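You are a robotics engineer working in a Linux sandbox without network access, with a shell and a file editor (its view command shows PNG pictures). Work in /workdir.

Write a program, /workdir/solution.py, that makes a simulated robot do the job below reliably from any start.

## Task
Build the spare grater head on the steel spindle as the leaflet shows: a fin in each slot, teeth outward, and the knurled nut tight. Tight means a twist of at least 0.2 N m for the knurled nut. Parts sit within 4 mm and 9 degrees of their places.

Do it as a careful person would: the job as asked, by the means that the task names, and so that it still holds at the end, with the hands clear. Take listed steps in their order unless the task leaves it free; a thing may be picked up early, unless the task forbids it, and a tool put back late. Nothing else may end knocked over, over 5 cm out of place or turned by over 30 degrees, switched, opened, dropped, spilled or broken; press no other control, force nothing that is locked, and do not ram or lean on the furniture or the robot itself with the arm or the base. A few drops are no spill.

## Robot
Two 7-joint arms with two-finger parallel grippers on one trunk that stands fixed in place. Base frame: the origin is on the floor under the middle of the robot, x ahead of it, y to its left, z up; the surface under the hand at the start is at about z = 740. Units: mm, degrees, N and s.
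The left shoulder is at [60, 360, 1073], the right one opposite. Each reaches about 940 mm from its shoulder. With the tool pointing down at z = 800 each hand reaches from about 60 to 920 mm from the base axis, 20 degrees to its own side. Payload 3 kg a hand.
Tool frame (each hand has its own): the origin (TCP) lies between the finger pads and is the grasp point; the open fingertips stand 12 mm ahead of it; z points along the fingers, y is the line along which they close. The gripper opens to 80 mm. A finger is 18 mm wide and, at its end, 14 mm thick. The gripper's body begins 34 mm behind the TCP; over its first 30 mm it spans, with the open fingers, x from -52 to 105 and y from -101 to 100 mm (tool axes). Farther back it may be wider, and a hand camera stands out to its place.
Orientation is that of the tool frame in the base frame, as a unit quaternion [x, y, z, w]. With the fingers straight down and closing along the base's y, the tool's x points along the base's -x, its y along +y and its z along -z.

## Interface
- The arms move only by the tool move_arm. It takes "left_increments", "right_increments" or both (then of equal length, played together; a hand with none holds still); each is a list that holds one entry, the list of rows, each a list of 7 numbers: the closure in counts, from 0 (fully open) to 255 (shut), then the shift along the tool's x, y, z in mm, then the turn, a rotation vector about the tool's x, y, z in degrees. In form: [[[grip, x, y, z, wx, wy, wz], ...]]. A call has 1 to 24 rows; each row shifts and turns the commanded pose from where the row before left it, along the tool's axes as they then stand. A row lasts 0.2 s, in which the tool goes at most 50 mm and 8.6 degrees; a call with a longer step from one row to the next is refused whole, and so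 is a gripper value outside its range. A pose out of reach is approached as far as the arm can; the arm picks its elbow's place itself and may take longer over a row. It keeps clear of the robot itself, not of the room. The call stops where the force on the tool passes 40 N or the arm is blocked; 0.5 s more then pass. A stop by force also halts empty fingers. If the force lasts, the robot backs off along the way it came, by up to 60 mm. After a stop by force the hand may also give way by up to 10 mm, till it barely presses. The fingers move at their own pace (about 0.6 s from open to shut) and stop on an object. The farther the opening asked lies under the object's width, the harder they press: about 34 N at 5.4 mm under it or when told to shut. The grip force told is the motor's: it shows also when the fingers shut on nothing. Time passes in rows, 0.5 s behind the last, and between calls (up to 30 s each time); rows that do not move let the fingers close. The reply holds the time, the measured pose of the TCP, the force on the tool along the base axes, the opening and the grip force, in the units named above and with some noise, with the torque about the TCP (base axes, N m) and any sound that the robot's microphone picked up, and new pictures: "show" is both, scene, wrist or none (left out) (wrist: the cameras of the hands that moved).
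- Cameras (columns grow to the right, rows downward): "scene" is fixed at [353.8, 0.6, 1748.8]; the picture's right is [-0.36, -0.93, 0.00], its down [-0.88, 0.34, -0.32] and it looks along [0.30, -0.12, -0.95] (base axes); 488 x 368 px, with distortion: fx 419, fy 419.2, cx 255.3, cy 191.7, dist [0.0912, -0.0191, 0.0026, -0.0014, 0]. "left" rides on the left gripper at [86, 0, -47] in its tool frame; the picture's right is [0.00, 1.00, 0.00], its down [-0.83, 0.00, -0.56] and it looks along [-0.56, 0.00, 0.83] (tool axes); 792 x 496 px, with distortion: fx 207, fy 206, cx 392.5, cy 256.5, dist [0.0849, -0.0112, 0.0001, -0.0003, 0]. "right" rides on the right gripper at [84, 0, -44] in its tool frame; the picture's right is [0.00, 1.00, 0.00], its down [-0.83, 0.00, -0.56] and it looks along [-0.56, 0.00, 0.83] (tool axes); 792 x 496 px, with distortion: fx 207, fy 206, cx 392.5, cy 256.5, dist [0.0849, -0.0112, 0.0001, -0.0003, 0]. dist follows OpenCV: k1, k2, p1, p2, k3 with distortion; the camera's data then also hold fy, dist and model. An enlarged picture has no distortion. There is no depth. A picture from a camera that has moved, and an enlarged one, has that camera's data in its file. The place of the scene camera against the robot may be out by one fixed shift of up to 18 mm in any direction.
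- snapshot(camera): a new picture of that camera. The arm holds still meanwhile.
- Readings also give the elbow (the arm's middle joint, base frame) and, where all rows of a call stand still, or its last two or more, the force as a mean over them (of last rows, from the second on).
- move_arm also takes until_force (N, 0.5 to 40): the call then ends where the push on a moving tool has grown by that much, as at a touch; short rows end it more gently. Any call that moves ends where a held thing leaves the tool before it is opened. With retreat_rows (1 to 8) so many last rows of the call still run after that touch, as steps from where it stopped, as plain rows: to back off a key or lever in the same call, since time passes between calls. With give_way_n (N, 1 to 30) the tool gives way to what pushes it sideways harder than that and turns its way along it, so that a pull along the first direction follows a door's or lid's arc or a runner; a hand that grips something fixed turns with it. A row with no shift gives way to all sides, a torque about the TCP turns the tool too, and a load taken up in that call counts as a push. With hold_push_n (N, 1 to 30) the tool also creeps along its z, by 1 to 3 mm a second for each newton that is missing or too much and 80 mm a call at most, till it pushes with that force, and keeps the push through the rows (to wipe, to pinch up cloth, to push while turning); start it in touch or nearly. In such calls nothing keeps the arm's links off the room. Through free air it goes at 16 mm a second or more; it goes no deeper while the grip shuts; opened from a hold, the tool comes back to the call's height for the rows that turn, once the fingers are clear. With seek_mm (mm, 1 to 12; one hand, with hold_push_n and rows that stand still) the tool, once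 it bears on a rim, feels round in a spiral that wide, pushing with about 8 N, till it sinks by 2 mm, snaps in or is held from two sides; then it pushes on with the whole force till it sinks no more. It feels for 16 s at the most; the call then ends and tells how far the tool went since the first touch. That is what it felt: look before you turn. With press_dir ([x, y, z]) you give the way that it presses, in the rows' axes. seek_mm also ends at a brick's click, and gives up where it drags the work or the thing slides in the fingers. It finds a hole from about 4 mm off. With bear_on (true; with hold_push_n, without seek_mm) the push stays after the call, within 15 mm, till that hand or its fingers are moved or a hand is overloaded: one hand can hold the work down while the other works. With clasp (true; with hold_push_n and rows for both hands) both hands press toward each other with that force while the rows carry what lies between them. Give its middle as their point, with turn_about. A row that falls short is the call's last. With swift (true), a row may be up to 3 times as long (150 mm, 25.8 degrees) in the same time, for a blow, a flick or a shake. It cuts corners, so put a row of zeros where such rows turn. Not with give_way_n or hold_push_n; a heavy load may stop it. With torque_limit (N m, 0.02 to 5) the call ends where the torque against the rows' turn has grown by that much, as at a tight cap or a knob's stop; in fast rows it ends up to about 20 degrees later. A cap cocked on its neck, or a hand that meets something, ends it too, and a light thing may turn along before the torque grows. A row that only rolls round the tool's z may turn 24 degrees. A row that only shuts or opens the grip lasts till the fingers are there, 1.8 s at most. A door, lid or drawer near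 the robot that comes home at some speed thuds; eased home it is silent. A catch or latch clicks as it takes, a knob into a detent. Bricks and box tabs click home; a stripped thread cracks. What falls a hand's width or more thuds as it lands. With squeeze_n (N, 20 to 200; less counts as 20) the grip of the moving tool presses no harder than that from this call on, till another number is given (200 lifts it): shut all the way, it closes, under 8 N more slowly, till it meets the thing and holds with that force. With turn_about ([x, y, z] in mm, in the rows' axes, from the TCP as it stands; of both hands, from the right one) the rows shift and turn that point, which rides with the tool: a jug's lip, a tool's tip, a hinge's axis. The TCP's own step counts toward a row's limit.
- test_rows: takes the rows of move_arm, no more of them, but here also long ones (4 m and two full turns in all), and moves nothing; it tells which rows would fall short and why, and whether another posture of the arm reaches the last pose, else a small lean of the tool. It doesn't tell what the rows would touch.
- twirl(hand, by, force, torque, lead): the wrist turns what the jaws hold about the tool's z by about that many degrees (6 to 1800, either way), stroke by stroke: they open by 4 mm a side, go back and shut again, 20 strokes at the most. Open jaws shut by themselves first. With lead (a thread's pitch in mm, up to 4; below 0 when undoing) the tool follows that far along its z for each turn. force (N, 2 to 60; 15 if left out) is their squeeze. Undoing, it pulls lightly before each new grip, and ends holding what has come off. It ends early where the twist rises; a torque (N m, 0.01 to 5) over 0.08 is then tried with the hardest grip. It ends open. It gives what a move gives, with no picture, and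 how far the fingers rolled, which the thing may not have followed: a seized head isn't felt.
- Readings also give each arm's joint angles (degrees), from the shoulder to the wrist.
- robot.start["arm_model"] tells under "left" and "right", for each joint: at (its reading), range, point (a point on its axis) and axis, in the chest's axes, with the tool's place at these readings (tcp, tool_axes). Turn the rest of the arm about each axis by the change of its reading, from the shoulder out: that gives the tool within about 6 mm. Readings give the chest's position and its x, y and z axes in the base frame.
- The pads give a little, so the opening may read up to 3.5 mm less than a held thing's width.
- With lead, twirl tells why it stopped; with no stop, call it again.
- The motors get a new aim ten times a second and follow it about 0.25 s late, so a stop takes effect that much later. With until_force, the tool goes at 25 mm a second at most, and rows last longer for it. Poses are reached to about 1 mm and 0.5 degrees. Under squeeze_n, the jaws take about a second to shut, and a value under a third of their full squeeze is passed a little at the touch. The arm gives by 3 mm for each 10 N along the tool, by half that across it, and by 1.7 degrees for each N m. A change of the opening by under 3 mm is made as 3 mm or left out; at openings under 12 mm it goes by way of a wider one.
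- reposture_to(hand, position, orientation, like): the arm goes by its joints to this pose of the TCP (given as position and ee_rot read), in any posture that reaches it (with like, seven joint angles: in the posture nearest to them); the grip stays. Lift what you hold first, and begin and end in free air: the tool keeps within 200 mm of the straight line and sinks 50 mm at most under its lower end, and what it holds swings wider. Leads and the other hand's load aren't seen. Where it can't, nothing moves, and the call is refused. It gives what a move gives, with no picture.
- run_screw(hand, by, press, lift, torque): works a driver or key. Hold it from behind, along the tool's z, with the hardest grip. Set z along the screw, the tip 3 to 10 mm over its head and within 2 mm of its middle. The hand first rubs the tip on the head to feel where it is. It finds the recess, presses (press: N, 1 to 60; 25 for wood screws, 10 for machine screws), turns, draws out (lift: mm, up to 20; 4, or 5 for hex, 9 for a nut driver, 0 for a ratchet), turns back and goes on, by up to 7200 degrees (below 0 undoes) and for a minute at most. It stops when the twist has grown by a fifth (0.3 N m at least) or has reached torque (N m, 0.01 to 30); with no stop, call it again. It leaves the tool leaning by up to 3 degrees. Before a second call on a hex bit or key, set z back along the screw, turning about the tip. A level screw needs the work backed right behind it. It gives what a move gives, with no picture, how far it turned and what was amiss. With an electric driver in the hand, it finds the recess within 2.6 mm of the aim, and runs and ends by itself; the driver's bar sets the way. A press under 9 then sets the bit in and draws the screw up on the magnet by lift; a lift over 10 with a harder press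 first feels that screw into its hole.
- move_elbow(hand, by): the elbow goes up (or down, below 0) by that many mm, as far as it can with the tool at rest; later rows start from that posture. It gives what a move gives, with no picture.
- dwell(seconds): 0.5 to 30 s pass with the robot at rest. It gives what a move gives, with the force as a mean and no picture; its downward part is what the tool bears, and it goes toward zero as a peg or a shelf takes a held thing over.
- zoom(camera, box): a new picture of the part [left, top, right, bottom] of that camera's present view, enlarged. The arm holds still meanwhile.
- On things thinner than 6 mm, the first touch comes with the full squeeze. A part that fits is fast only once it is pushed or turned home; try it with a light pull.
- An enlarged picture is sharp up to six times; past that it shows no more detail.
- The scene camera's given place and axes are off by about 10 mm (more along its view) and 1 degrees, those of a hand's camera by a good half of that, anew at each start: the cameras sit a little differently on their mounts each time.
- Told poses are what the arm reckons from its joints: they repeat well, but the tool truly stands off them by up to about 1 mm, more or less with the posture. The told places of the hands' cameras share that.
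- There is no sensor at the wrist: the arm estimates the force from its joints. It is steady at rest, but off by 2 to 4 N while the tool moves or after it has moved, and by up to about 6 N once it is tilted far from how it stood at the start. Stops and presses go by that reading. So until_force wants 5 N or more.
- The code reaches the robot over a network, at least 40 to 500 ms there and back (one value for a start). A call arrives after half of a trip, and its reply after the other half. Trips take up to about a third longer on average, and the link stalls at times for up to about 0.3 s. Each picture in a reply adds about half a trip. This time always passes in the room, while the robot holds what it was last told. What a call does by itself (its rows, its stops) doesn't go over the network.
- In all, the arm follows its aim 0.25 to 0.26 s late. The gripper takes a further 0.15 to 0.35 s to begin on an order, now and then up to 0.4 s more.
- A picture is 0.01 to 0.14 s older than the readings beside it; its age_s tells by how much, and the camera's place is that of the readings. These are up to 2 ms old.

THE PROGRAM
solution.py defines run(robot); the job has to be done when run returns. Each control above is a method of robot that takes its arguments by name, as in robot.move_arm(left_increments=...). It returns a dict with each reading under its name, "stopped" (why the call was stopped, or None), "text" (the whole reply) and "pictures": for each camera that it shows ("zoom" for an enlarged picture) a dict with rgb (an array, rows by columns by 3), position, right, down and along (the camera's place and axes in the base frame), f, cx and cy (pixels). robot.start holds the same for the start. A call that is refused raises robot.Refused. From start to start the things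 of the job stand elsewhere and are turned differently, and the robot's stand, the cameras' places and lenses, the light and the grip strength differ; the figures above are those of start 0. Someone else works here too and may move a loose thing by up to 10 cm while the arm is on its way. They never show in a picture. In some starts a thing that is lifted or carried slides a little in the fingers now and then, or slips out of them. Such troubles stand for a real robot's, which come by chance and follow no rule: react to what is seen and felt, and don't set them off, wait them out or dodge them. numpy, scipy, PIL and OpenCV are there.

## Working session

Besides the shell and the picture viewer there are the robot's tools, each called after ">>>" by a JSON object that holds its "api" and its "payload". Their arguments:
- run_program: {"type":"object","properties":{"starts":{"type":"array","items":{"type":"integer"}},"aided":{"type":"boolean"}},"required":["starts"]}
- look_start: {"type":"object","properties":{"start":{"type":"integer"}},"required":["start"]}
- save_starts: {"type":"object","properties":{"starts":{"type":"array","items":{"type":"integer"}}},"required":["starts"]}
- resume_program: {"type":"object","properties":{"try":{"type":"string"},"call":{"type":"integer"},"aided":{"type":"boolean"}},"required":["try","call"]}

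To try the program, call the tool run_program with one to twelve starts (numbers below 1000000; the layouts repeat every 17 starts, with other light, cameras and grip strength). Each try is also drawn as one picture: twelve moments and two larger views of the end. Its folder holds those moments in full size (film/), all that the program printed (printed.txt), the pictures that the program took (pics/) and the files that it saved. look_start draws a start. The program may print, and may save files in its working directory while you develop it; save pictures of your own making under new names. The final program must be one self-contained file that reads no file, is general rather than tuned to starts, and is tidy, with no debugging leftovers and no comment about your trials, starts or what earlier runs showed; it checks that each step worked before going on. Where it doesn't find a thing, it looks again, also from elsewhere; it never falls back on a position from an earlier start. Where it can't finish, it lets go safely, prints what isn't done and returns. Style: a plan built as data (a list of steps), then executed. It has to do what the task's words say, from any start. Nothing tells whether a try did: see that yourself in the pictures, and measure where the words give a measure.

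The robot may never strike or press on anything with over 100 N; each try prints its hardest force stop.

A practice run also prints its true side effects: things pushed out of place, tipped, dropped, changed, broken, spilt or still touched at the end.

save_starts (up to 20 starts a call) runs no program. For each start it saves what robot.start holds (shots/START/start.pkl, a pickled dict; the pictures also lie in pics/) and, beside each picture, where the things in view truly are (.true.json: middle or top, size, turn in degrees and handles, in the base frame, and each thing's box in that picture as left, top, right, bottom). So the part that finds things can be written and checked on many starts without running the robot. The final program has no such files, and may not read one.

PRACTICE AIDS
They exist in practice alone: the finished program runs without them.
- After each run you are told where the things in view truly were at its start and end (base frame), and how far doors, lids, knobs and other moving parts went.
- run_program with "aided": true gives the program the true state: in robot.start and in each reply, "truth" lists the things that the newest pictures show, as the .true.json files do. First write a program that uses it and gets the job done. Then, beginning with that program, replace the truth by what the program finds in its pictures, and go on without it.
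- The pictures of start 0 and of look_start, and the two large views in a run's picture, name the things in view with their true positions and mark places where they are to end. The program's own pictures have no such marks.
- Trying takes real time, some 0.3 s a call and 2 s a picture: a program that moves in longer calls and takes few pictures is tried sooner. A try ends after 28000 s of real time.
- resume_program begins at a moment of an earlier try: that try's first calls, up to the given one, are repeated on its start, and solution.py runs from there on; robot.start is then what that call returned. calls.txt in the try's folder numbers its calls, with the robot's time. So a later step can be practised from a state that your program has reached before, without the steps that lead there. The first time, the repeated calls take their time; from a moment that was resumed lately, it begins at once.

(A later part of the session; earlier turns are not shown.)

```bash
cd /workdir/dev; wc -l src/*.py; cat src/a_geometry.py src/b_hand.py
```

```text
   93 src/a_geometry.py
  282 src/b_hand.py
  129 src/c_shapes.py
  114 src/d_fit.py
  167 src/e_map.py
  148 src/f_bench.py
  132 src/g_cell.py
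  188 src/h_look.py
  222 src/i_parts.py
  264 src/j_fins.py
   78 src/k_job.py
 1817 total
"""Builds the spare grater head on the steel spindle, guided by the two hand cameras.

Lengths are in mm and angles in degrees.  A tool pose is [x, y, z, yaw, lean]: at yaw 0 the
camera is on the robot's side of the fingers, and a positive lean raises the camera.
"""
from collections import Counter
from contextlib import suppress
from copy import copy
from dataclasses import dataclass
from functools import cached_property
from itertools import product

import cv2
import numpy as np
from scipy.optimize import least_squares
from scipy.spatial.transform import Rotation


class Trouble(Exception):
    """Something did not go as planned; the step may be tried again."""


class NoWay(Trouble):
    """No pose was found that is both clear and in reach."""


# ---------------------------------------------------------------- geometry

def frame(place=(0, 0, 0), yaw=0.0, pitch=0.0):
    T = np.eye(4)
    cy, sy, cp, sp = (f(np.radians(a)) for a in (yaw, pitch) for f in (np.cos, np.sin))
    T[:3, :3] = [[cy * cp, -sy, cy * sp], [sy * cp, cy, sy * sp], [-sp, 0, cp]]
    T[:3, 3] = place
    return T


def frame_of(axes, place):
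    u, _, vt = np.linalg.svd(axes)
    T = frame(place)
    T[:3, :3] = u @ vt
    return T


def nudge(step):
    """The frame of a shift followed by a rotation vector."""
    T = frame(step[:3])
    T[:3, :3] = cv2.Rodrigues(np.radians(step[3:6]))[0]
    return T


def inverse(T):
    return np.linalg.inv(T)


def carry(T, points):
    return np.asarray(points, float) @ T[:3, :3].T + T[:3, 3]


def tool_frame(pose):
    return frame(pose[:3], pose[3], 180 + pose[4])


def yaw_of(T):
    return np.degrees(np.arctan2(-T[0, 1], T[1, 1]))


def heading(yaw):
    return frame(yaw=yaw)[:3, 0]


def bearing(vector):
    return np.degrees(np.arctan2(vector[1], vector[0]))


def wrap(angle, period=360.0):
    return (angle + period / 2) % period - period / 2


def raised(pose, by):
    return pose + [0, 0, by, 0, 0]


def lattice(low, high, spacing=8.0):
    """Points that fill a box."""
    axes = [np.linspace(a, b, int(np.ceil((b - a) / spacing)) + 1) for a, b in zip(low, high)]
    return np.stack(np.meshgrid(*axes), -1).reshape(-1, 3)


def pose_for(point, in_tool, yaw, lean):
    """The tool pose that brings a point of the tool frame to a point of the room."""
    return np.r_[point - carry(tool_frame([0, 0, 0, yaw, lean]), in_tool), yaw, lean]


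# ---------------------------------------------------------------- cameras and arms

def camera_frame(picture):
    return frame_of(np.stack([picture[k] for k in ('right', 'down', 'along')], 1), picture['position'])


class Lens:
    def __init__(self, picture):
        self.size = np.array(picture['rgb'].shape[1::-1])
        self.focal = np.array([picture['f'], picture.get('fy', picture['f'])])
        self.centre = np.array([picture['cx'], picture['cy']])
        self.distortion = np.array(picture.get('dist', np.zeros(5)), float)

    def pixels(self, points):
        """Where points of the camera frame show; points behind the camera land far outside."""
        xy = points[..., :2] / np.maximum(points[..., 2:], 1e-3)
        if self.distortion.any():
            k1, k2, p1, p2, _ = self.distortion
            x, y = xy[..., 0], xy[..., 1]
            r2 = np.minimum(x * x + y * y, 5.0)
            scale = 1 + k1 * r2 + k2 * r2 * r2 + 2 * (p1 * y + p2 * x)
            xy = np.stack([x * scale + p2 * r2, y * scale + p1 * r2], -1)
        return xy * self.focal + self.centre

    def rays(self, pixels):
        xy = (pixels - self.centre) / self.focal
        for _ in range(12):
            rays = np.concatenate([xy, np.ones_like(xy[..., :1])], -1)
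            xy = xy + 0.8 * (pixels - self.pixels(rays)) / self.focal
        return rays

    def inside(self, pixels, border=0):
        return ((pixels >= border) & (pixels <= self.size - 1 - border)).all(-1)


class View:
    """A picture of a hand camera, with the place of the tool when it was taken."""

    def __init__(self, hand, picture):
        self.hand = hand
        self.rgb = picture['rgb']
        self.lens = Lens(picture)
        self.tool = camera_frame(picture) @ inverse(hand.told_mount)
        self.opening = hand.opening
        self.shade = cv2.GaussianBlur(np.sqrt(self.rgb.astype(np.float32) * 255), (0, 0), 1.1)

    @cached_property
    def edge_tensor(self):
        """At half size: the edges' doubled angles as vectors, of length one where they are strong."""
        small = cv2.GaussianBlur(self.shade, (0, 0), 1.3)[::2, ::2]
        gy, gx = np.gradient(small, axis=(0, 1))
        tensor = np.stack([(gx * gx - gy * gy).sum(2), 2 * (gx * gy).sum(2)], 2)
        return tensor / ((gx * gx + gy * gy).sum(2, keepdims=True) + 30)

    @property
    def camera(self):
        return self.tool @ self.hand.mount

    def pixels(self, points):
        return self.lens.pixels(carry(inverse(self.camera), points))

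    def on_level(self, pixels, z):
        """Where the lines of sight through these pixels meet a level plane."""
        rays = self.lens.rays(np.asarray(pixels, float)) @ self.camera[:3, :3].T
        eye = self.camera[:3, 3]
        return eye + rays * (z - eye[2]) / np.minimum(rays[..., 2:], -1e-3)


def finger_points(opening, closed):
    """Points of the tool frame that the fingers sweep as they shut."""
    one = np.vstack([lattice((-7, closed / 2, 12), (7, opening / 2 + 14, 12), 4),
                     lattice((-9, closed / 2, -6), (9, opening / 2 + 14, 10), 4),
                     lattice((-10, closed / 2, -34), (10, opening / 2 + 26, -14))])
    return np.vstack([one, one * [1, -1, 1]])


FINGERTIP, FLANGE = 12.0, (0, 0, -207)
BALL = np.array([p for p in lattice([-1] * 3, [1] * 3, 0.2) if p @ p < 1.01 and p[2] < 0.01])
BODY = np.vstack([lattice((-24, -102, -100), (24, 102, -34)), lattice((-52, -21, -85), (-24, 21, -45)),
                  lattice((-30, 0, -155), (30, 96, -100)), lattice((-16, -102, -118), (16, 0, -100)),
                  *(50 * BALL[BALL[:, 2] > -0.01] - [0, 0, z] for z in range(105, 260, 20))])


class Hand:
    ROW_SHIFT, ROW_TURN, MOST_ROWS = 45.0, 8.0, 24

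    def __init__(self, robot, side):
        self.robot, self.side = robot, side
        self.reading = robot.start
        picture = robot.start['pictures'].get(side) or robot.snapshot(camera=side)['pictures'][side]
        self.lens = Lens(picture)
        self.told_mount = inverse(self.tool) @ camera_frame(picture)
        self.mount = self.told_mount
        self.shoulder = np.add(robot.start['chest position'], robot.start['arm_model'][side]['point'][0])
        self.outward = np.sign(self.shoulder[1])
        self.roll_range = np.sort(-self.outward * np.array(robot.start['arm_model'][side]['range'][6]))
        self.grip = 0
        self.hold = None
        self.losses = []            # where things slipped out
        self.posture = None         # the joints' angles while it waits
        self.pad_views = []
        self.table_tint = None
        self.resync()

    @property
    def tool(self):
        return frame_of(Rotation.from_quat(self.reading[self.side + '_ee_rot']).as_matrix(),
                        self.reading[self.side + '_position'])

    @property
    def opening(self):
        return self.reading[self.side + '_opening']

    @property
    def joints(self):
        return self.reading[self.side + '_joint angles']

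    def wrist(self, pose):
        """The middle of the wrist and the angle of its last joint, for an elbow that is up."""
        tool = tool_frame(pose)
        flange = carry(tool, FLANGE)
        x, y, _ = (self.shoulder + [0, 0, 200] - flange) @ tool[:3, :3]
        upright = bearing(pose[:3] - self.shoulder) - pose[3]
        return flange + 88 * tool[:3, :2] @ (x, y) / np.hypot(x, y), upright + wrap(bearing((x, -y)) - upright)

    def bend(self, pose):
        """By how much the tool points down from the forearm.  Near nothing, the wrist may turn over."""
        arm = self.wrist(pose)[0] - self.shoulder
        out, stretch = heading(bearing(arm)), np.linalg.norm(arm)
        slope = np.arccos(min(1, (stretch ** 2 + 393 ** 2 - 327 ** 2) / (2 * 393 * stretch))) - np.arcsin(arm[2] / stretch)
        along = tool_frame(pose)[:3, 2]
        return np.degrees(np.arctan2(-along[2], along @ out) - slope) - 12

    def strain(self, pose):
        """How near a pose is to the arm's limits; it is out of reach above one."""
        wrist, roll = self.wrist(pose)
        low, high = self.roll_range
        stretch = np.linalg.norm(wrist - self.shoulder)
        return max(stretch / 717, 260 / stretch, 1 - self.bend(pose) / 150, abs(2 * roll - low - high) / (high - low - 12))

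    def yaws(self, point, step, first=0.0):
        """Of the yaws so many degrees apart, those that the last joint may allow at a point."""
        low, high = bearing(point - self.shoulder) - np.flip(self.roll_range)
        return np.arange(low + (first - low) % step, high, step)

    def outline(self, pose, extra):
        """Points of the room that the hand and the forearm take up, with further ones of the tool frame."""
        eye = self.mount[:3, 3]
        camera = np.vstack([eye + lattice((-16, -16, -20), (20, 16, 14)), np.linspace((28, 0, -103), eye, 10)])
        wrist = self.wrist(pose)[0]
        forearm = [70 * BALL + wrist + share * (self.shoulder + [0, 0, 100] - wrist) for share in (0, 0.15, 0.3)]
        return np.vstack([carry(tool_frame(pose), np.vstack([BODY * [1, self.outward, 1], camera, extra])), *forearm])

    def can_follow(self, poses):
        turns = np.linalg.norm(np.diff([self.pose, *poses], axis=0)[:, 3:], axis=1)
        step = max(30, turns.sum() / (self.MOST_ROWS - len(poses)))
        frames = [tool_frame(p) for a, b, turn in zip([self.pose, *poses], poses, turns)
                  for p in np.linspace(a, b, 2 + int(turn / step))[1:]]
        verdict = self.robot.test_rows(**{self.side + '_increments': [self.rows(frames)]})['text']
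        self.verdict = verdict  #DEV
        return 'every row is in reach' in verdict

    @property
    def measured_pose(self):
        """Its yaw counts the full turns that the last joint has made."""
        tool = self.tool
        yaw = yaw_of(tool)
        pose = np.r_[tool[:3, 3], yaw, np.degrees(np.arctan2(-tool[:3, 2] @ heading(yaw), -tool[2, 2]))]
        return pose + [0, 0, 0, 360 * round((self.wrist(pose)[1] + self.outward * self.joints[6]) / 360), 0]

    def resync(self):
        """Takes the measured pose as the commanded one, as the robot does after a stop."""
        self.aim, self.pose = self.tool, self.measured_pose

    def rows(self, frames):
        steps = [inverse(a) @ b for a, b in zip([self.aim] + frames, frames)]
        return [[self.grip, *map(float, T[:3, 3]),
                 *map(float, Rotation.from_matrix(T[:3, :3]).as_rotvec(degrees=True))] for T in steps]

    def send(self, rows, **options):
        """Plays rows.  Tells what cut them short, if anything did."""
        self.reading = self.robot.move_arm(**{self.side + '_increments': [rows]}, **options)
        if 'left the tool' in (self.reading['stopped'] or '') or self.hold and self.opening < 0.4:
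            log('SLIP', getattr(self.hold.thing, 'name', 'fin') if self.hold else None, self.tool[:3, 3], self.reading['clock'])  #DEV
            self.lose()
            raise Trouble(f'what the {self.side} hand held has slipped out')
        return self.reading['stopped'] or next((key for key in self.reading if 'out of reach' in key), None)

    def lose(self):
        self.hold = None
        self.losses.append(self.tool[:3, 3])
        self.resync()

    def move(self, goal, shift=ROW_SHIFT, **options):
        """Goes straight to a pose.  Tells what cut the way short, if anything did."""
        span = goal - self.pose
        count = max(np.linalg.norm(span[:3]) / shift, np.linalg.norm(span[3:]) / self.ROW_TURN, 1)
        poses = np.linspace(self.pose, goal, int(np.ceil(count)) + 1)[1:]
        for first in range(0, len(poses), self.MOST_ROWS):
            batch = poses[first:first + self.MOST_ROWS]
            hindrance = self.send(self.rows([tool_frame(pose) for pose in batch]), **options)
            if hindrance:
                return hindrance
            self.aim, self.pose = tool_frame(batch[-1]), batch[-1]
        return None

    def go(self, goal, shift=ROW_SHIFT):
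        hindrance = self.move(goal, shift)
        if hindrance:
            self.resync()
            raise Trouble(f'the {self.side} arm was held up ({hindrance})')

    def settle(self, pose, point=(0, 0, 0), swing=1.5, within=0.25):
        """Brings a point of the tool to where this pose has it.

        The joints stick on very short moves, so each correction comes in anew from above and aside.
        """
        aim = pose
        for _ in range(4):
            self.go(aim + [0, swing, 3, 0, 0], shift=12)
            self.go(aim, shift=1.5)
            miss = carry(tool_frame(pose), point) - carry(self.tool, point)
            log('   settle', miss)  #DEV
            if np.hypot(*miss[:2]) < within:
                break
            aim = aim + [*miss, 0, 0]

    def sink(self, by, shift=2.0):
        """Goes down by so much, or till it touches something.  Tells whether it went all the way."""
        hindrance = self.move(raised(self.pose, -by), shift, until_force=6)
        if hindrance:
            self.pose = raised(self.pose, self.tool[2, 3] - self.pose[2])
            self.aim = tool_frame(self.pose)
        return not hindrance

    def rise(self, by, shift=ROW_SHIFT):
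        self.go(raised(self.pose, by), shift)

    def press(self, shift=(0, 0, 0), rows=6, **options):
        """Presses the fingertips down on what they touch, while the tool goes by a level shift."""
        frames = [frame(share * np.array(shift)) @ self.aim for share in np.linspace(0, 1, rows + 1)[1:]]
        self.send(self.rows(frames), hold_push_n=8, press_dir=[float(v) for v in -self.aim[2, :3]], **options)
        self.resync()

    def reposture(self, pose):
        """Goes to a pose by the joints, into the posture that the arm has while it waits."""
        tool = tool_frame(pose)
        self.reading = self.robot.reposture_to(hand=self.side, position=tool[:3, 3].tolist(), like=self.posture,
                                               orientation=Rotation.from_matrix(tool[:3, :3]).as_quat().tolist())
        self.resync()

    def raise_elbow(self):
        """Lifts the elbow if it has drifted to one side."""
        aside = heading(bearing(self.pose[:3] - self.shoulder) + 90) @ (self.reading[self.side + '_elbow'] - self.shoulder)
        if abs(aside) > 50:
            self.reading = self.robot.move_elbow(hand=self.side, by=200)
            log('elbow', aside, heading(bearing(self.pose[:3] - self.shoulder) + 90) @ (self.reading[self.side + '_elbow'] - self.shoulder))  #DEV

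    def ask(self, opening):
        self.grip = int(round(255 * (1 - opening / 80)))

    def jaws(self, opening):
        self.ask(opening)
        self.send([[self.grip, 0, 0, 0, 0, 0, 0]], squeeze_n=200)

    def release(self, opening):
        self.jaws(opening)
        self.hold = None

    def snapshot(self):
        return View(self, self.robot.snapshot(camera=self.side)['pictures'][self.side])

    def zoom(self, points):
        """An enlarged picture that holds these points of the room."""
        pixels = self.lens.pixels(carry(inverse(self.tool @ self.mount), points))
        low, high = pixels.min(0), pixels.max(0)
        size = self.lens.size * np.clip(((high - low + 6) / self.lens.size).max(), 1 / 6, 0.9)
        corner = np.clip((low + high - size) / 2, 0, self.lens.size - 1 - size)
        box = [int(v) for v in (*corner, *(corner + size))]
        return View(self, self.robot.zoom(camera=self.side, box=box)['pictures']['zoom'])
```

```bash
cd /workdir/dev; cat src/c_shapes.py src/d_fit.py
```

```text
# ---------------------------------------------------------------- shapes
# A shape gives the edges that an eye sees of it: rows of a point and the edge's direction.

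def line(a, b, spacing=1.5):
    a, b = np.array(a, float), np.array(b, float)
    count = max(2, int(np.linalg.norm(b - a) / spacing))
    points = a + (np.arange(count)[:, None] + 0.5) / count * (b - a)
    return np.hstack([points, np.tile((b - a) / np.linalg.norm(b - a), (count, 1))])


def ring(radius, z):
    a = np.linspace(0, 2 * np.pi, int(18 + 3 * radius), endpoint=False)
    return np.stack([radius * np.cos(a), radius * np.sin(a), z + 0 * a, -np.sin(a), np.cos(a), 0 * a], 1)


def path(corners, spacing=1.5):
    return np.vstack([line(a, b, spacing) for a, b in zip(corners, corners[1:])])


def rectangle(half_x, half_y, z, spacing=1.5):
    return path([(i * half_x, j * half_y, z) for i, j in ((1, 1), (-1, 1), (-1, -1), (1, -1), (1, 1))], spacing)


def moved(T, edges):
    return np.hstack([carry(T, edges[:, :3]), edges[:, 3:] @ T[:3, :3].T])


class Turned:
    """A body of revolution about z: its (radius, z) profile from the bottom up, and further edges."""

    def __init__(self, profile, *marks):
        self.profile = np.array(profile, float)
        self.marks = marks
        self.radius, self.height = self.profile.max(0)

    def flanks(self, eye):
        for (r0, z0), (r1, z1) in zip(self.profile, self.profile[1:]):
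            if z1 - z0 > 2:
                cosine = (r0 + (r1 - r0) / (z1 - z0) * (eye[2] - z0)) / np.hypot(*eye[:2])
                for side in (-1, 1) if abs(cosine) < 1 else ():
                    out = heading(bearing(eye) + side * np.degrees(np.arccos(cosine)))
                    yield line(r0 * out + [0, 0, z0], r1 * out + [0, 0, z1])

    def edges(self, eye):
        edges = np.vstack([*(ring(r, z) for r, z in self.profile), *self.flanks(eye), *self.marks])
        sight = eye - edges[:, :3]
        steps = np.arange(1.0, 90.0, 1.5)[:, None, None]
        x, y, z = (edges[:, :3] + steps * sight / np.linalg.norm(sight, axis=1, keepdims=True)).T
        radius = np.interp(z, self.profile[:, 1], self.profile[:, 0], left=0, right=0)
        return edges[~(np.hypot(x, y) < radius - 0.15).any(1)]


class Flat:
    """A shape whose edges are the same from wherever it is seen."""

    def __init__(self, *marks):
        self.marks = np.vstack(marks)

    def edges(self, eye):
        return self.marks


def pads(opening):
    """The sharp edges of both finger pads, in the tool frame."""
    edges = np.vstack([line((-8.7, 2.5, -6.6), (-8.7, 7.5, -6.6), 0.5), line((-6, 8.02, -7), (7, 8.02, -7)),
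                       line((8.77, 9.4, -6), (8.77, 9.4, 6), 0.8), line((6.75, 7.5, 10.1), (6.75, 2.5, 10.1), 0.5)])
    edges[:, 1] += opening / 2
    shape = Flat(edges, edges * [1, -1, 1, 1, -1, 1])
    shape.on_fingers = True
    return shape


SLOT_EDGES = path([(14, 1.23, 14), (23.7, 1.23, 14), (23.7, -1.23, 14), (14, -1.23, 14)])
STAND_SHAPE = Turned([(13.9, 11.6), (13.9, 43.9), (4.5, 44), (4.5, 64), (12, 64.05), (12, 68.1)], rectangle(39.95, 39.95, 10.6, 3))
PLATE_SHAPE = Turned([(29.05, 0), (29.05, 4)], ring(7.5, 4))
HUB_SHAPE = Turned([(27.95, 0.4), (27.8, 14)], rectangle(5.57, 5.57, 14), *(moved(frame(yaw=a), SLOT_EDGES) for a in range(0, 360, 45)))
CAP_SHAPE = Turned([(20.5, 0), (20.5, 11.9), (12, 18)], ring(3.2, 18))
WASHER_SHAPE = Turned([(11, 0), (11, 2.5)], ring(3.35, 2.5))
NUT_SHAPE = Turned([(7.5, 0), (7.5, 4.2), (13.5, 4.25), (13.5, 15.5)], ring(12.4, 15.55))

FIN_OUTLINE = np.array([(13, 0), (13, 10.4), (17.5, 10.5), (20, 13.3), (22.5, 16.5), (24.2, 20.2), (25.4, 24), (25.8, 28.3),
                        (25.4, 32.3), (24.4, 36.3), (22.6, 40), (20.5, 43.5), (17.3, 46.3), (13.8, 48.5), (10, 49.5),
                        (5, 50), (5, 56), (0, 56)])


FIN_MIDDLE = np.array([12.9, 0, 28])
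FIN_BULK = lattice((0, -1, 0), (25.8, 1, 56))
FIN_IN_HUB = frame((10, 0, 4))
HOLDER_SLOTS = [frame((-6.5, y, 4)) for y in range(-133, 134, 38)]


class Fin:
    """The edges of a fin down to that height.  Its origin is the foot of its spine, and its teeth point along x."""

    def __init__(self, lowest):
        rim = np.vstack([FIN_OUTLINE, (0, 0), FIN_OUTLINE[0]])
        sides = [path(np.insert(rim, 1, y, axis=1)) for y in (-0.75, 0.75)]
        ends = [line((u, -0.4, v), (u, 0.4, v), 0.08) for u, v in FIN_OUTLINE[[0, -1]]]
        edges = np.vstack(sides + ends)
        self.marks = edges[edges[:, 2] >= lowest]

    def edges(self, eye):
        sight, (x, y, _), along = eye - self.marks[:, :3], self.marks[:, :3].T, self.marks[:, 3:]
        rim_shows = sight[:, 0] * along[:, 2] - sight[:, 2] * along[:, 0] >= 0
        return self.marks[rim_shows | (y * eye[1] > 3)]


class Holder:
    """The fin holder, with a fin standing in one slot or with open slots."""

    def __init__(self, standing=None, open_slots=()):
        self.standing = standing
        self.marks = [moved(HOLDER_SLOTS[fin] @ frame((6.5, 0, 0)), rectangle(7.2, 1.1, 10, 0.5)) for fin in open_slots]

    def edges(self, eye):
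        near = 25 * np.sign(eye[0])
        edges = [rectangle(24.8, 154.8, 14, 2), line((near, -155, 0.3), (near, 155, 0.3), 2), *self.marks]
        if self.standing is not None:
            slot = HOLDER_SLOTS[self.standing]
            edges.append(moved(slot, Fin(11).edges(carry(inverse(slot), eye))))
        return np.vstack(edges)


def spindle_shape(lowest):
    """The spindle down to that height above the table."""
    thread = [(2.9, max(lowest, 134.05)), (2.9, 157), (2, 158)]
    return Turned([(4.8, lowest), (4.8, 134)] + thread if lowest < 134 else thread)


# ---------------------------------------------------------------- fitting shapes to pictures

class Sight:
    """The edges of a shape as one picture should show them, and the edges found near them."""

    def __init__(self, view, shape, seen_as):
        self.view = view
        edges = shape.edges(inverse(seen_as)[:3, 3])
        points = carry(seen_as, edges[:, :3])
        pixels = view.lens.pixels(points)
        along = view.lens.pixels(carry(seen_as, edges[:, :3] + 0.1 * edges[:, 3:])) - pixels
        shown = view.lens.inside(pixels, 4)
        if not getattr(shape, 'on_fingers', False):
            shown &= ~behind_fingers(view, points)
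        self.points, self.pixels = edges[shown, :3], pixels[shown]
        self.along = along[shown] / np.linalg.norm(along[shown], axis=1, keepdims=True)
        self.across = self.along[:, ::-1] * [1, -1]
        if len(self.points) < 12:
            raise Trouble('a thing is out of view')

    def hunt(self, reach):
        """The shift of the whole outline, up to so many pixels, that lies best on edges; and how well."""
        tensor = self.view.edge_tensor
        steps = np.arange(-(reach // 2), reach // 2 + 1, dtype=int)
        every = slice(None, None, len(self.points) // 200 + 1)
        u, v = np.rint(self.pixels[every] / 2).astype(int).T
        nx, ny = self.across[every].T
        rows = np.clip(v + steps[:, None, None], 0, tensor.shape[0] - 1)
        columns = np.clip(u + steps[None, :, None], 0, tensor.shape[1] - 1)
        weights = np.stack([nx * nx - ny * ny, 2 * nx * ny], 1).astype(np.float32)
        score = np.einsum('abnk,nk->ab', tensor[rows, columns], weights) / len(u)
        row, column = np.unravel_index(score.argmax(), score.shape)
        return 2.0 * np.array([steps[column], steps[row]]), score.max()

    def match(self, reach, shift=0.0):
        """Finds the sharpest edge across each point, rather a near one than a far one."""
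        offsets = np.arange(-reach - 2, reach + 2.1, 0.5)
        grid = (self.pixels + shift)[:, None] + offsets[:, None] * self.across[:, None]
        strips = [(grid + t * self.along[:, None]).astype(np.float32) for t in (-2, 0, 2)]
        profile = np.mean([cv2.remap(self.view.shade, g, None, cv2.INTER_LINEAR, borderMode=cv2.BORDER_REPLICATE)
                           for g in strips], 0)
        slope = np.linalg.norm(profile[:, 4:] - profile[:, :-4], axis=2)
        peak = (slope[:, 1:-1] >= slope[:, :-2]) & (slope[:, 1:-1] >= slope[:, 2:])
        best = (slope[:, 1:-1] * peak * np.exp(-0.5 * (offsets[3:-3] / reach) ** 2)).argmax(1)
        each = np.arange(len(best))
        before, at, after = (slope[each, best + k] for k in range(3))
        fine = np.clip(0.25 * (before - after) / np.minimum(before - 2 * at + after, -1e-6), -0.5, 0.5)
        self.found = self.pixels + shift + (offsets[best + 3] + fine)[:, None] * self.across
        self.weight = peak[each, best] * np.clip((at - 2) / 8, 0, 1)

    def misses(self, seen_as):
        return ((self.view.lens.pixels(carry(seen_as, self.points)) - self.found) * self.across).sum(1)


def behind_fingers(view, points):
    """Which points of the camera frame the fingers or the gripper's body hide."""
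    eye, points = view.hand.mount[:3, 3], carry(view.hand.mount, points)
    hidden = np.zeros(len(points), bool)
    for x in (20, 10, 5, 0, -5, -10):
        share = (eye[0] - x) / np.maximum(eye[0] - points[:, 0], 1e-6)
        _, y, z = (eye + share[:, None] * (points - eye)).T
        out = abs(y) - view.opening / 2
        finger = (x < 15) & (z < 12.6) & (out > -0.4) & (out < 15.5 + np.clip(-6 - z, 0, 13))
        hidden |= (share < 1) & (finger | (z < -33) & (abs(y) < 106))
    return hidden


def fit(scene, start, spread, hunt=0, reaches=(8, 5, 3)):
    """Adjusts numbers till the shapes of a scene lie on the edges of their pictures.

    scene(numbers) lists (view, shape, the shape's frame in the camera frame); spread tells how far
    each number may be from its start.  Gives the numbers and the least share of edges found.
    """
    start, spread = np.array(start, float), np.array(spread, float)
    numbers, strayed = start, np.zeros(len(start))
    for stage, reach in enumerate(reaches):
        sights = [Sight(*entry) for entry in scene(numbers)]
        for sight in sights:
            sight.match(reach, sight.hunt(hunt)[0] if hunt and not stage else 0.0)

        def residuals(scaled):
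            misses = np.concatenate([s.weight * s.misses(entry[2]) for s, entry in zip(sights, scene(start + scaled * spread))])
            soft = reach / 4 if stage else 10.0
            return np.r_[np.sign(misses) * soft * np.sqrt(np.log1p((misses / soft) ** 2)) / 2, scaled]

        strayed = least_squares(residuals, strayed, max_nfev=25, xtol=1e-4).x
        numbers = start + spread * strayed
    shares = [np.mean((abs(s.misses(entry[2])) < 1.5) & (s.weight > 0.25)) for s, entry in zip(sights, scene(numbers))]
    return numbers, min(shares)


def measure(views, shape, guess, spread, hunt=30):
    """Where a shape is, and the share of its edges that show there.

    The spread is that of a nudge of the guess.  The arm is a little off its told place in each
    picture; the last picture counts as the true one.
    """
    def scene(numbers):
        place, slack = guess @ nudge(numbers), [*numbers[6:].reshape(-1, 3), np.zeros(3)]
        return [(view, shape, inverse(view.camera) @ frame(astray) @ place) for view, astray in zip(views, slack)]

    spread = spread + [0.2] * 3 * (len(views) - 1)
    numbers, share = fit(scene, np.zeros(len(spread)), spread, hunt)
    return guess @ nudge(numbers), share


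def best_of(views, shape, guesses):
    """Where a shape is, if it lies near one of many guesses; and the share of its edges that show there."""
    def promise(guess):
        return sum(Sight(view, shape, inverse(view.camera) @ guess).hunt(30)[1] for view in views)

    return max((measure(views, shape, guess, [8] * 6) for guess in sorted(guesses, key=promise)[-10:]), key=lambda found: found[1])
```

```bash
cd /workdir/dev; cat src/e_map.py src/f_bench.py src/g_cell.py
```

```text
# ---------------------------------------------------------------- the table from above

CELL, CORNER, CELLS = 2.0, np.array([250.0, -640.0]), (400, 540)
GRID = CORNER + CELL * np.stack(np.indices(CELLS), -1)

# log(red / green) and log(blue / green), counted from the table's own
COLOURS = {'table': (0, 0), 'blue': (-0.11, 0.62), 'gold': (0.47, -0.56), 'red': (1.19, 0.1),
           'pine': (0.45, -0.16), 'walnut': (0.62, -0.06), 'white': (0.3, 0.15)}


def chroma(rgb):
    logs = np.log(rgb.astype(np.float32) + 8)
    return logs[..., [0, 2]] - logs[..., [1]]


def colours_at(view, points):
    pixels = view.pixels(points).astype(np.float32)
    return cv2.remap(view.rgb, pixels.reshape(-1, points.shape[-2], 2), None, cv2.INTER_LINEAR, borderMode=cv2.BORDER_REPLICATE)


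def part_colour(view, points):
    """Which of the parts' colours these points show."""
    tint = np.median(chroma(colours_at(view, points)[0]), 0) - view.hand.table_tint
    return min(('blue', 'gold', 'red'), key=lambda name: np.linalg.norm(tint - COLOURS[name]))


def box(half_x, half_y, x=0.0):
    return np.array([(x + i * half_x, j * half_y, 0) for i, j in ((1, 1), (-1, 1), (-1, -1), (1, -1))], float)


def disc(radius):
    return ring(radius, 0)[:, :3]


def cells_of(points):
    return tuple(np.clip(np.rint((points[..., :2] - CORNER) / CELL).astype(int), 0, np.subtract(CELLS, 1)).T)


def paint(image, points, value, corner=CORNER):
    cells = np.rint((points[:, 1::-1] - corner[::-1]) / CELL * 16).astype(np.int32)
    return cv2.fillConvexPoly(image, cv2.convexHull(cells), value, shift=4)


def kernel(radius):
    steps = np.arange(-int(radius / CELL), int(radius / CELL) + 1)
    return (np.hypot(steps, steps[:, None]) <= radius / CELL + 0.3).astype(np.uint8)


def patches(mask):
    """A mask without its specks and gaps."""
    mask = cv2.morphologyEx(mask.astype(np.uint8), cv2.MORPH_OPEN, np.ones((2, 2), np.uint8))
    return cv2.morphologyEx(mask, cv2.MORPH_CLOSE, kernel(16)) > 0


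class TopView:
    """A wide picture laid out on the table, with a colour name's index for each cell."""

    def __init__(self, view, table):
        self.eye, self.level = view.camera[:3, 3], table + 10
        points = carry(inverse(view.camera), np.dstack([GRID, np.full(CELLS, self.level)]).reshape(-1, 3))
        pixels = view.lens.pixels(points).reshape(*CELLS, 2).astype(np.float32)
        hidden = cv2.dilate(behind_fingers(view, points).reshape(CELLS).astype(np.uint8), kernel(2))
        self.seen = cv2.erode((view.lens.inside(pixels) & (hidden == 0)).astype(np.uint8), kernel(8)) > 0
        rgb = cv2.GaussianBlur(cv2.remap(view.rgb, pixels, None, cv2.INTER_LINEAR, borderMode=cv2.BORDER_REPLICATE), (0, 0), 0.7)
        tint = chroma(rgb)
        view.hand.table_tint = np.median(tint[self.seen & (tint[..., 0] < -0.1) & (tint[..., 1] < 0.1)], 0)
        self.colour = np.argmin([((tint - view.hand.table_tint - c) ** 2).sum(-1) for c in COLOURS.values()], 0)
        self.white = self.colour == list(COLOURS).index('white')
        light = np.log(rgb.mean(-1) + 8)
        self.busy = (self.colour > 0) | (abs(light - cv2.GaussianBlur(light, (0, 0), 3)) > 0.1)
        self.bare = (self.seen & ~patches(self.busy)).astype(np.uint8)

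    def empty_at(self, z):
        """The cells where a line of sight to the bare table passes at this height."""
        stretch = (self.eye[2] - self.level) / (self.eye[2] - z)
        shift = (1 - stretch) * (self.eye[1::-1] - CORNER[::-1]) / CELL
        return cv2.warpAffine(self.bare, np.c_[stretch * np.eye(2), shift], CELLS[::-1], flags=cv2.WARP_INVERSE_MAP) > 0

    def past(self, blocks, margin):
        """The cells that are seen and not covered by these blocks."""
        covered = np.zeros(CELLS, np.uint8)
        for foot, top in blocks:
            stretch = (self.eye[2] - self.level) / max(self.eye[2] - top, 50)
            paint(covered, np.vstack([foot, self.eye + (foot - self.eye) * stretch]), 1)
        return self.seen & (cv2.dilate(covered, kernel(margin)) == 0)


def colour_share(tops, names):
    """For each cell, the share of the pictures that show one of these colours there."""
    wanted = [list(COLOURS).index(name) for name in names]
    count = sum(top.seen & np.isin(top.colour, wanted) for top in tops)
    return (count / np.maximum(sum(top.seen for top in tops), 1)).astype(np.float32)


def table_top(tops):
    """The cells beyond the table's near edge."""
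    cloth = cv2.erode((colour_share(tops, ['table']) > 0.9).astype(np.uint8), kernel(6))
    return np.logical_or.accumulate(cloth, 0)


def likely_places(tops, outline, colours, yaws=(0,)):
    """The frames where a patch of this outline and these colours stands out, the best first.

    The first colour is the thing's own; in the others it may show where it shines.
    """
    own = 0.4 * (colour_share(tops, colours[:1]) > 0.3) + 0.6 * colour_share(tops, colours)
    foreign = colour_share(tops, [*colours, 'white'])
    half = int(np.linalg.norm(outline, axis=1).max() / CELL) + 9
    scores = []
    for yaw in yaws:
        patch = paint(np.zeros((2 * half + 1,) * 2, np.uint8), carry(frame(yaw=yaw), outline), 1, -np.full(2, half * CELL))
        band = cv2.dilate(patch, kernel(14)) - cv2.dilate(patch, kernel(4))
        scores.append(cv2.filter2D(own, -1, patch / patch.sum()) - cv2.filter2D(foreign, -1, band / band.sum()))
    best, turn = np.max(scores, 0), np.argmax(scores, 0)
    peaks = np.argwhere(table_top(tops) & (best > 0.2) & (best >= cv2.dilate(best, kernel(20))))
    log('  peaks', colours[0], sorted({round(float(best[tuple(p)]), 2) for p in peaks})[::-1][:3])  #DEV
    return [frame((*GRID[i, j], 0), yaws[turn[i, j]]) for i, j in sorted(peaks, key=lambda p: -best[tuple(p)])]


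def oddity(tops, blocks):
    """For each cell, how much round it is bare metal, or is neither table nor a known block."""
    tall = [(foot, top) for foot, top in blocks if top > tops[0].level + 30]
    count = sum(cv2.morphologyEx(top.white.astype(np.uint8), cv2.MORPH_OPEN, kernel(2)) & top.past(tall, 6)
                | top.busy & top.past(blocks, 6) for top in tops)
    return cv2.GaussianBlur(count / np.maximum(sum(top.seen for top in tops), 2), (0, 0), 10 / CELL)


def clutter_heights(tops, blocks, stand):
    """A height for each cell that is neither bare table nor a known block.

    Things count as rising away from the robot as the leaflets do, unless a camera sees past them.
    All but the leaflets, which are white and behind the spindle's stand, count as a cup's height taller.
    """
    table = stand[2, 3]
    seen = [top.past(blocks, 18) for top in tops]
    busy = patches(np.any([top.busy & s for top, s in zip(tops, seen)], 0))
    white = patches(np.any([top.white & s for top, s in zip(tops, seen)], 0))
    paper = white & (GRID[..., 0] > stand[0, 3] + 40)
    extra = np.where(cv2.dilate(paper.astype(np.uint8), kernel(16)), 4, 60)
    rows = np.arange(CELLS[0])[:, None]
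    busy &= (GRID[..., 0] > 420) | np.logical_or.accumulate(~busy, 0)
    depth = CELL * (rows - np.maximum.accumulate(np.where(busy, -200, rows), 0))
    heights = busy * np.minimum(extra + 1.75 * depth, 300)
    for height in range(10, 130, 10):
        empty = np.any([top.empty_at(table + height) for top in tops], 0)
        heights[empty] = np.minimum(heights, np.maximum(extra, height))[empty]
    return (table + heights).astype(np.float32)


class Heights:
    """How high things stand on the table, widened by each of several margins."""
    MARGINS = (2, 4, 6, 10, 16)

    def __init__(self, clutter, blocks):
        heights = clutter
        for foot, top in blocks:
            heights = np.maximum(heights, paint(np.zeros(CELLS, np.float32), foot, float(top)))
        self.widened = np.stack([cv2.dilate(heights, kernel(m)) + m / 4 for m in self.MARGINS], -1)

    def lift_needed(self, points):
        """For each margin, by how much the points have to rise to be clear."""
        return (self.widened[cells_of(points)] - points[:, 2:]).max(0)

    def clearance(self, points):
        return max([m for m, lift in zip(self.MARGINS, self.lift_needed(points)) if lift <= 0], default=0)


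# ---------------------------------------------------------------- the things of the job

@dataclass(frozen=True)
class Part:
    """A round part that goes on the spindle.  Heights are those of its underside above the table."""
    name: str
    shape: Turned
    colours: tuple
    lies_at: float      # where it is found
    seat: float         # where it ends
    let_go: float       # the lowest that the hand can take it
    toe: float          # how far the fingertips stay above its underside
    leans: tuple        # of the tool, with which it can go on the spindle
    keyed: bool = False

    @property
    def width(self):
        return 2 * self.shape.radius

    @property
    def bulk(self):
        return np.vstack([disc(self.shape.radius) + [0, 0, z] for z in (0, self.shape.height)])


PLATE = Part('brass plate', PLATE_SHAPE, ('gold', 'pine'), 18, 68, 78, -6, (38, 44))
HUB = Part('slotted hub', HUB_SHAPE, ('blue',), 0, 72, 81, 3.5, (38, 44), keyed=True)
CAP = Part('nose cap', CAP_SHAPE, ('blue',), 0, 128, 128, 2.5, (0, 10, 20, 30))
WASHER = Part('red washer', WASHER_SHAPE, ('red',), 18, 146, 152, -4.5, (0, 10, 20, 30, 38, 44))
NUT = Part('knurled nut', NUT_SHAPE, ('gold', 'pine'), 0, 148, 155.3, 3.5, (0,))
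PARTS = (PLATE, HUB, CAP, WASHER, NUT)

TIP = 158.0                                 # the spindle's end above the table
SLOT_ANGLES = (0, 90, 180, 270, 45, 135, 225, 315)
FIXTURES = {'holder': (box(25, 155), ('pine',), range(90, 270, 2), 14),
            'stand': (box(40, 40), ('pine',), range(-45, 45, 5), 12),
            'rest': (box(75, 40), ('walnut', 'gold', 'red'), range(-90, 90, 4), 8),
            'drain disc': (disc(46), ('white',), (0,), 31)}


class Bench:
    """What is known of the table: where things are, and how far the head is built."""

    def __init__(self):
        self.table = 740.0
        self.places = {}            # the frames of the fixtures and of the parts that lie about
        self.mounted = []
        self.fins = list(range(len(HOLDER_SLOTS)))
        self.lifted = set()         # the holder's slots whose fin may have been lost
        self.balks = Counter()      # the failed grasps at each of them
        self.strays = []            # the frames of fins that were dropped
        self.filled = []
        self.hub = None             # its frame once it is on the spindle
        self.tops = self.clutter = self.first_oddity = None
        self.surveys = 0

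    def read(self, views):
        """Finds the things in wide pictures."""
        self.tops = tops = [TopView(view, self.table) for view in views]
        self.strays = []
        self.places = {name: self.places[name] for name in ('stand',) if name in self.places}
        for name, (outline, colours, yaws, _) in FIXTURES.items():
            if name not in self.places:
                self.adopt(name, likely_places(tops, outline, colours, yaws), 0)
        if 'stand' not in self.places:
            raise Trouble('the spindle is not to be seen')
        for part in PARTS:
            if part not in self.mounted:
                self.adopt(part, likely_places(tops, disc(part.shape.radius), part.colours), part.lies_at)
        self.map_clutter()
        if self.first_oddity is None:
            self.first_oddity = cv2.dilate(oddity(tops, self.blocks()), kernel(8))

    def map_clutter(self):
        self.clutter = clutter_heights(self.tops, self.blocks(), self.places['stand'])

    def news(self, near):
        """Points where something unknown has turned up; first the plain ones that are near one of these."""
        odd = oddity(self.tops, self.blocks()) - self.first_oddity
        peaks = table_top(self.tops) & (odd > 0.04) & (odd >= cv2.dilate(odd, kernel(24)))
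        distance = np.min([np.linalg.norm(GRID[peaks] - point[:2], axis=1) for point in near], 0)
        order = np.argsort((1 + (distance / 80) ** 2) / np.minimum(odd[peaks], 0.3))
        log('  news', [(*GRID[peaks][i], round(odd[peaks][i], 2)) for i in order[:9]])  #DEV
        return [np.r_[xy, self.table] for xy in GRID[peaks][order]]

    def adopt(self, thing, candidates, height):
        """Takes the best place for a thing that no other has taken."""
        taken = np.zeros(CELLS, np.uint8)
        for foot, _ in self.blocks(without=['rest'] * (height > 0)):
            paint(taken, foot, 1)
        for place in candidates:
            if not cv2.dilate(taken, kernel(6))[cells_of(place[:, 3])]:
                self.places[thing] = frame((0, 0, self.table + height)) @ place
                return

    def place_of(self, thing):
        if thing not in self.places:
            raise Trouble(f'the {getattr(thing, "name", thing)} is not to be seen')
        return self.places[thing]

    def on_spindle(self, height=0.0):
        return self.places['stand'] @ frame((0, 0, height))

    def is_on_spindle(self, part):
        return part in self.places and np.linalg.norm((self.places[part] - self.on_spindle())[:2, 3]) < 6

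    def fingers_fit(self, part, yaw):
        """The washer lies on a bar along its rest; the fingers have to straddle that."""
        return part is not WASHER or abs(wrap(yaw - yaw_of(self.place_of('rest')), 180)) < 28

    def blocks(self, without=()):
        """The known things as (footprint, top)."""
        shapes = {name: [(outline, top)] for name, (outline, _, _, top) in FIXTURES.items()}
        shapes.update({part: [(disc(part.shape.radius + 1), part.shape.height + 4 * (part is NUT))] for part in PARTS})
        shapes['stand'] += [(box(16, 68), 7), (disc(14), 68)]
        if 'spindle' not in without:
            shapes['stand'] += [(disc(5), TIP), *((disc(p.shape.radius), p.seat + p.shape.height + 4) for p in self.mounted)]
            shapes['stand'] += [(disc(radius), top) for radius, top in ((37, 116), (31, 126), (24, 133)) if self.filled]
        if 'fins' not in without:
            shapes['holder'] += [(carry(HOLDER_SLOTS[fin], box(14, 2, 13)), 60) for fin in self.fins]
        strays = [carry(place, FIN_BULK) for place in self.strays]
        return [(carry(place, outline), place[2, 3] + top) for thing, place in self.places.items()
                if thing not in without for outline, top in shapes[thing]] + [(bulk, bulk[:, 2].max() + 4) for bulk in strays]

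    def heights(self, without=()):
        return Heights(self.clutter, self.blocks(without))

    def foreseen(self, part):
        """The bench as it will be when this part's turn has come."""
        later = copy(self)
        later.mounted = PARTS[:PARTS.index(part)]
        later.places = {thing: place for thing, place in self.places.items() if thing not in later.mounted}
        if HUB in later.mounted:
            later.fins, later.filled = [], SLOT_ANGLES
        return later

    def room(self, without=()):
        """For each cell, how far the bare table reaches round it."""
        bare = self.heights(without).widened[..., 0] < self.table + 3
        return CELL * cv2.distanceTransform(bare.astype(np.uint8), cv2.DIST_L2, 5)

    def free_spots(self):
        """Places on the near part of the table, those with the most room round them first."""
        room = self.room()
        near = max(420, self.places['stand'][0, 3] - 320)
        spots = lattice((near, -330, self.table), (near + 240, 90, self.table), 30)
        return sorted(spots, key=lambda spot: -room[cells_of(spot)])[:8]


# ---------------------------------------------------------------- moving about

@dataclass
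class Hold:
    """How a thing sits in a hand: its origin in the tool frame, the lean that makes it upright,
    and its yaw less the tool's."""
    thing: object
    numbers: np.ndarray
    bulk: np.ndarray

    @classmethod
    def of(cls, thing, tool, place, bulk):
        """The fingers draw a thing's middle between them as they shut."""
        T = inverse(tool) @ place
        origin = T[:3, 3] - [0, carry(T, bulk.mean(0))[1], 0]
        return cls(thing, np.r_[origin, bearing((-T[2, 2], T[0, 2])), bearing((T[1, 1], T[1, 0]))], bulk)

    @staticmethod
    def frame_for(numbers):
        return frame(numbers[:3], 0, -180 - numbers[3]) @ frame(yaw=numbers[4])

    @property
    def frame(self):
        return self.frame_for(self.numbers)

    @property
    def points(self):
        return carry(self.frame, self.bulk)

    def pose(self, origin, yaw):
        return pose_for(origin, self.numbers[:3], yaw, self.numbers[3])


@dataclass
class Way:
    """A way to do something: the hand travels to the first pose and goes straight to the others."""
    hand: Hand
    poses: list
    fingers: np.ndarray
    rank: float = 0
    thing: object = None

    @cached_property
    def strain(self):
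        return max(map(self.hand.strain, self.poses))


class Cell:
    """Both hands and the table.  One hand works at a time; the other waits at its side."""
    WAITING = {'right': np.array([470.0, -330, 1100, 0, 0]), 'left': np.array([470.0, 370, 1100, 0, 0])}
    EASY_REACH = (500.0, 620.0)

    def __init__(self, robot):
        self.robot = robot
        self.hands = [Hand(robot, side) for side in ('right', 'left')]
        self.bench = Bench()

    def drawn_in(self, hand, pose):
        """The pose shifted so that the wrist is at an easy distance from the shoulder."""
        out = (carry(tool_frame(pose), FLANGE) - hand.shoulder) * [1, 1, 0]
        reach = np.linalg.norm(out)
        return pose + [*(out * (np.clip(reach, *self.EASY_REACH) / reach - 1)), 0, 0]

    def route(self, hand, goal):
        """Poses that lead up, over everything and down to a goal.  Large turns are made at an easy reach."""
        stops = [hand.pose, goal]
        turn = np.linalg.norm((goal - hand.pose)[3:])
        if turn > 30:
            stops[1:1] = [self.drawn_in(hand, pose) for pose in np.linspace(hand.pose, goal, 2 + int(turn / 70))]
        level = 1060
        if self.bench.clutter is not None:
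            heights = self.bench.heights()
            extra = finger_points(hand.opening, hand.opening)
            extra = np.vstack([extra, hand.hold.points]) if hand.hold else extra
            level = 10 + max(pose[2] + heights.lift_needed(hand.outline(pose, extra))[3]
                             for a, b in zip(stops, stops[1:])
                             for pose in np.linspace(a, b, 2 + int(np.linalg.norm((b - a) * [1, 1, 0, 2, 2]) / 25)))
        poses = [hand.pose, *(raised(pose, max(0, level - pose[2])) for pose in stops), goal]
        return [b for a, b in zip(poses, poses[1:]) if np.linalg.norm(b - a) > 0.01]

    def follow(self, hand, goal):
        for leg, pose in enumerate(self.route(hand, goal)):
            if leg:
                hand.raise_elbow()
                hand.resync()
            hand.go(pose)

    def park(self, hand):
        if np.linalg.norm(hand.pose - self.WAITING[hand.side]) > 10:
            self.follow(hand, self.WAITING[hand.side])

    def straighten(self, hand):
        """Brings an arm back by its joints if it has got into a posture from which no row leads home."""
        home = self.WAITING[hand.side]
        if hand.posture and np.linalg.norm(hand.pose - home) > 10 and not hand.can_follow(self.route(hand, home)):
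            hand.move(raised(hand.pose, max(0, home[2] - hand.pose[2])))
            hand.reposture(home)

    def busy_hand(self):
        return next((hand for hand in self.hands if hand.hold), None)

    def other(self, hand):
        return self.hands[hand is self.hands[0]]

    def travel(self, hand, goal):
        self.park(self.other(hand))
        self.follow(hand, goal)
        log('at', hand.side, goal, hand.joints, hand.reading['clock'])  #DEV

    def clearance(self, way, heights):
        """The room left round the hand all along a way; none if it is out of reach."""
        hand = way.hand
        if way.strain > 1:
            return 0
        points = np.vstack([hand.outline(pose, way.fingers) for pose in way.poses])
        ahead, aside, above = (points - self.WAITING[self.other(hand).side][:3]).T
        return 0 if ((ahead < 130) & (aside * hand.outward < 125) & (above > -60)).any() else heights.clearance(points)

    def choose(self, ways, heights, what):
        """The best of these ways that is clear and that the arm can follow."""
        rated = [(self.clearance(way, heights), way) for way in ways]
        rated = sorted((entry for entry in rated if entry[0]),
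                       key=lambda entry: (-min(entry[0], 6), entry[1].rank, max(0.8, entry[1].strain) - entry[0] / 200))
        for _, way in rated[:15]:
            self.park(self.other(way.hand))
            if way.hand.can_follow(self.route(way.hand, way.poses[0]) + way.poses[1:]):
                log('chose', what, way.hand.side, way.poses[-1], 'clear', _, 'of', len(rated), 'strain', way.strain)  #DEV
                return way
            log('  rejected', way.hand.side, way.poses[-1], way.hand.verdict)  #DEV
        raise NoWay(f'there is no clear way to {what}')
```

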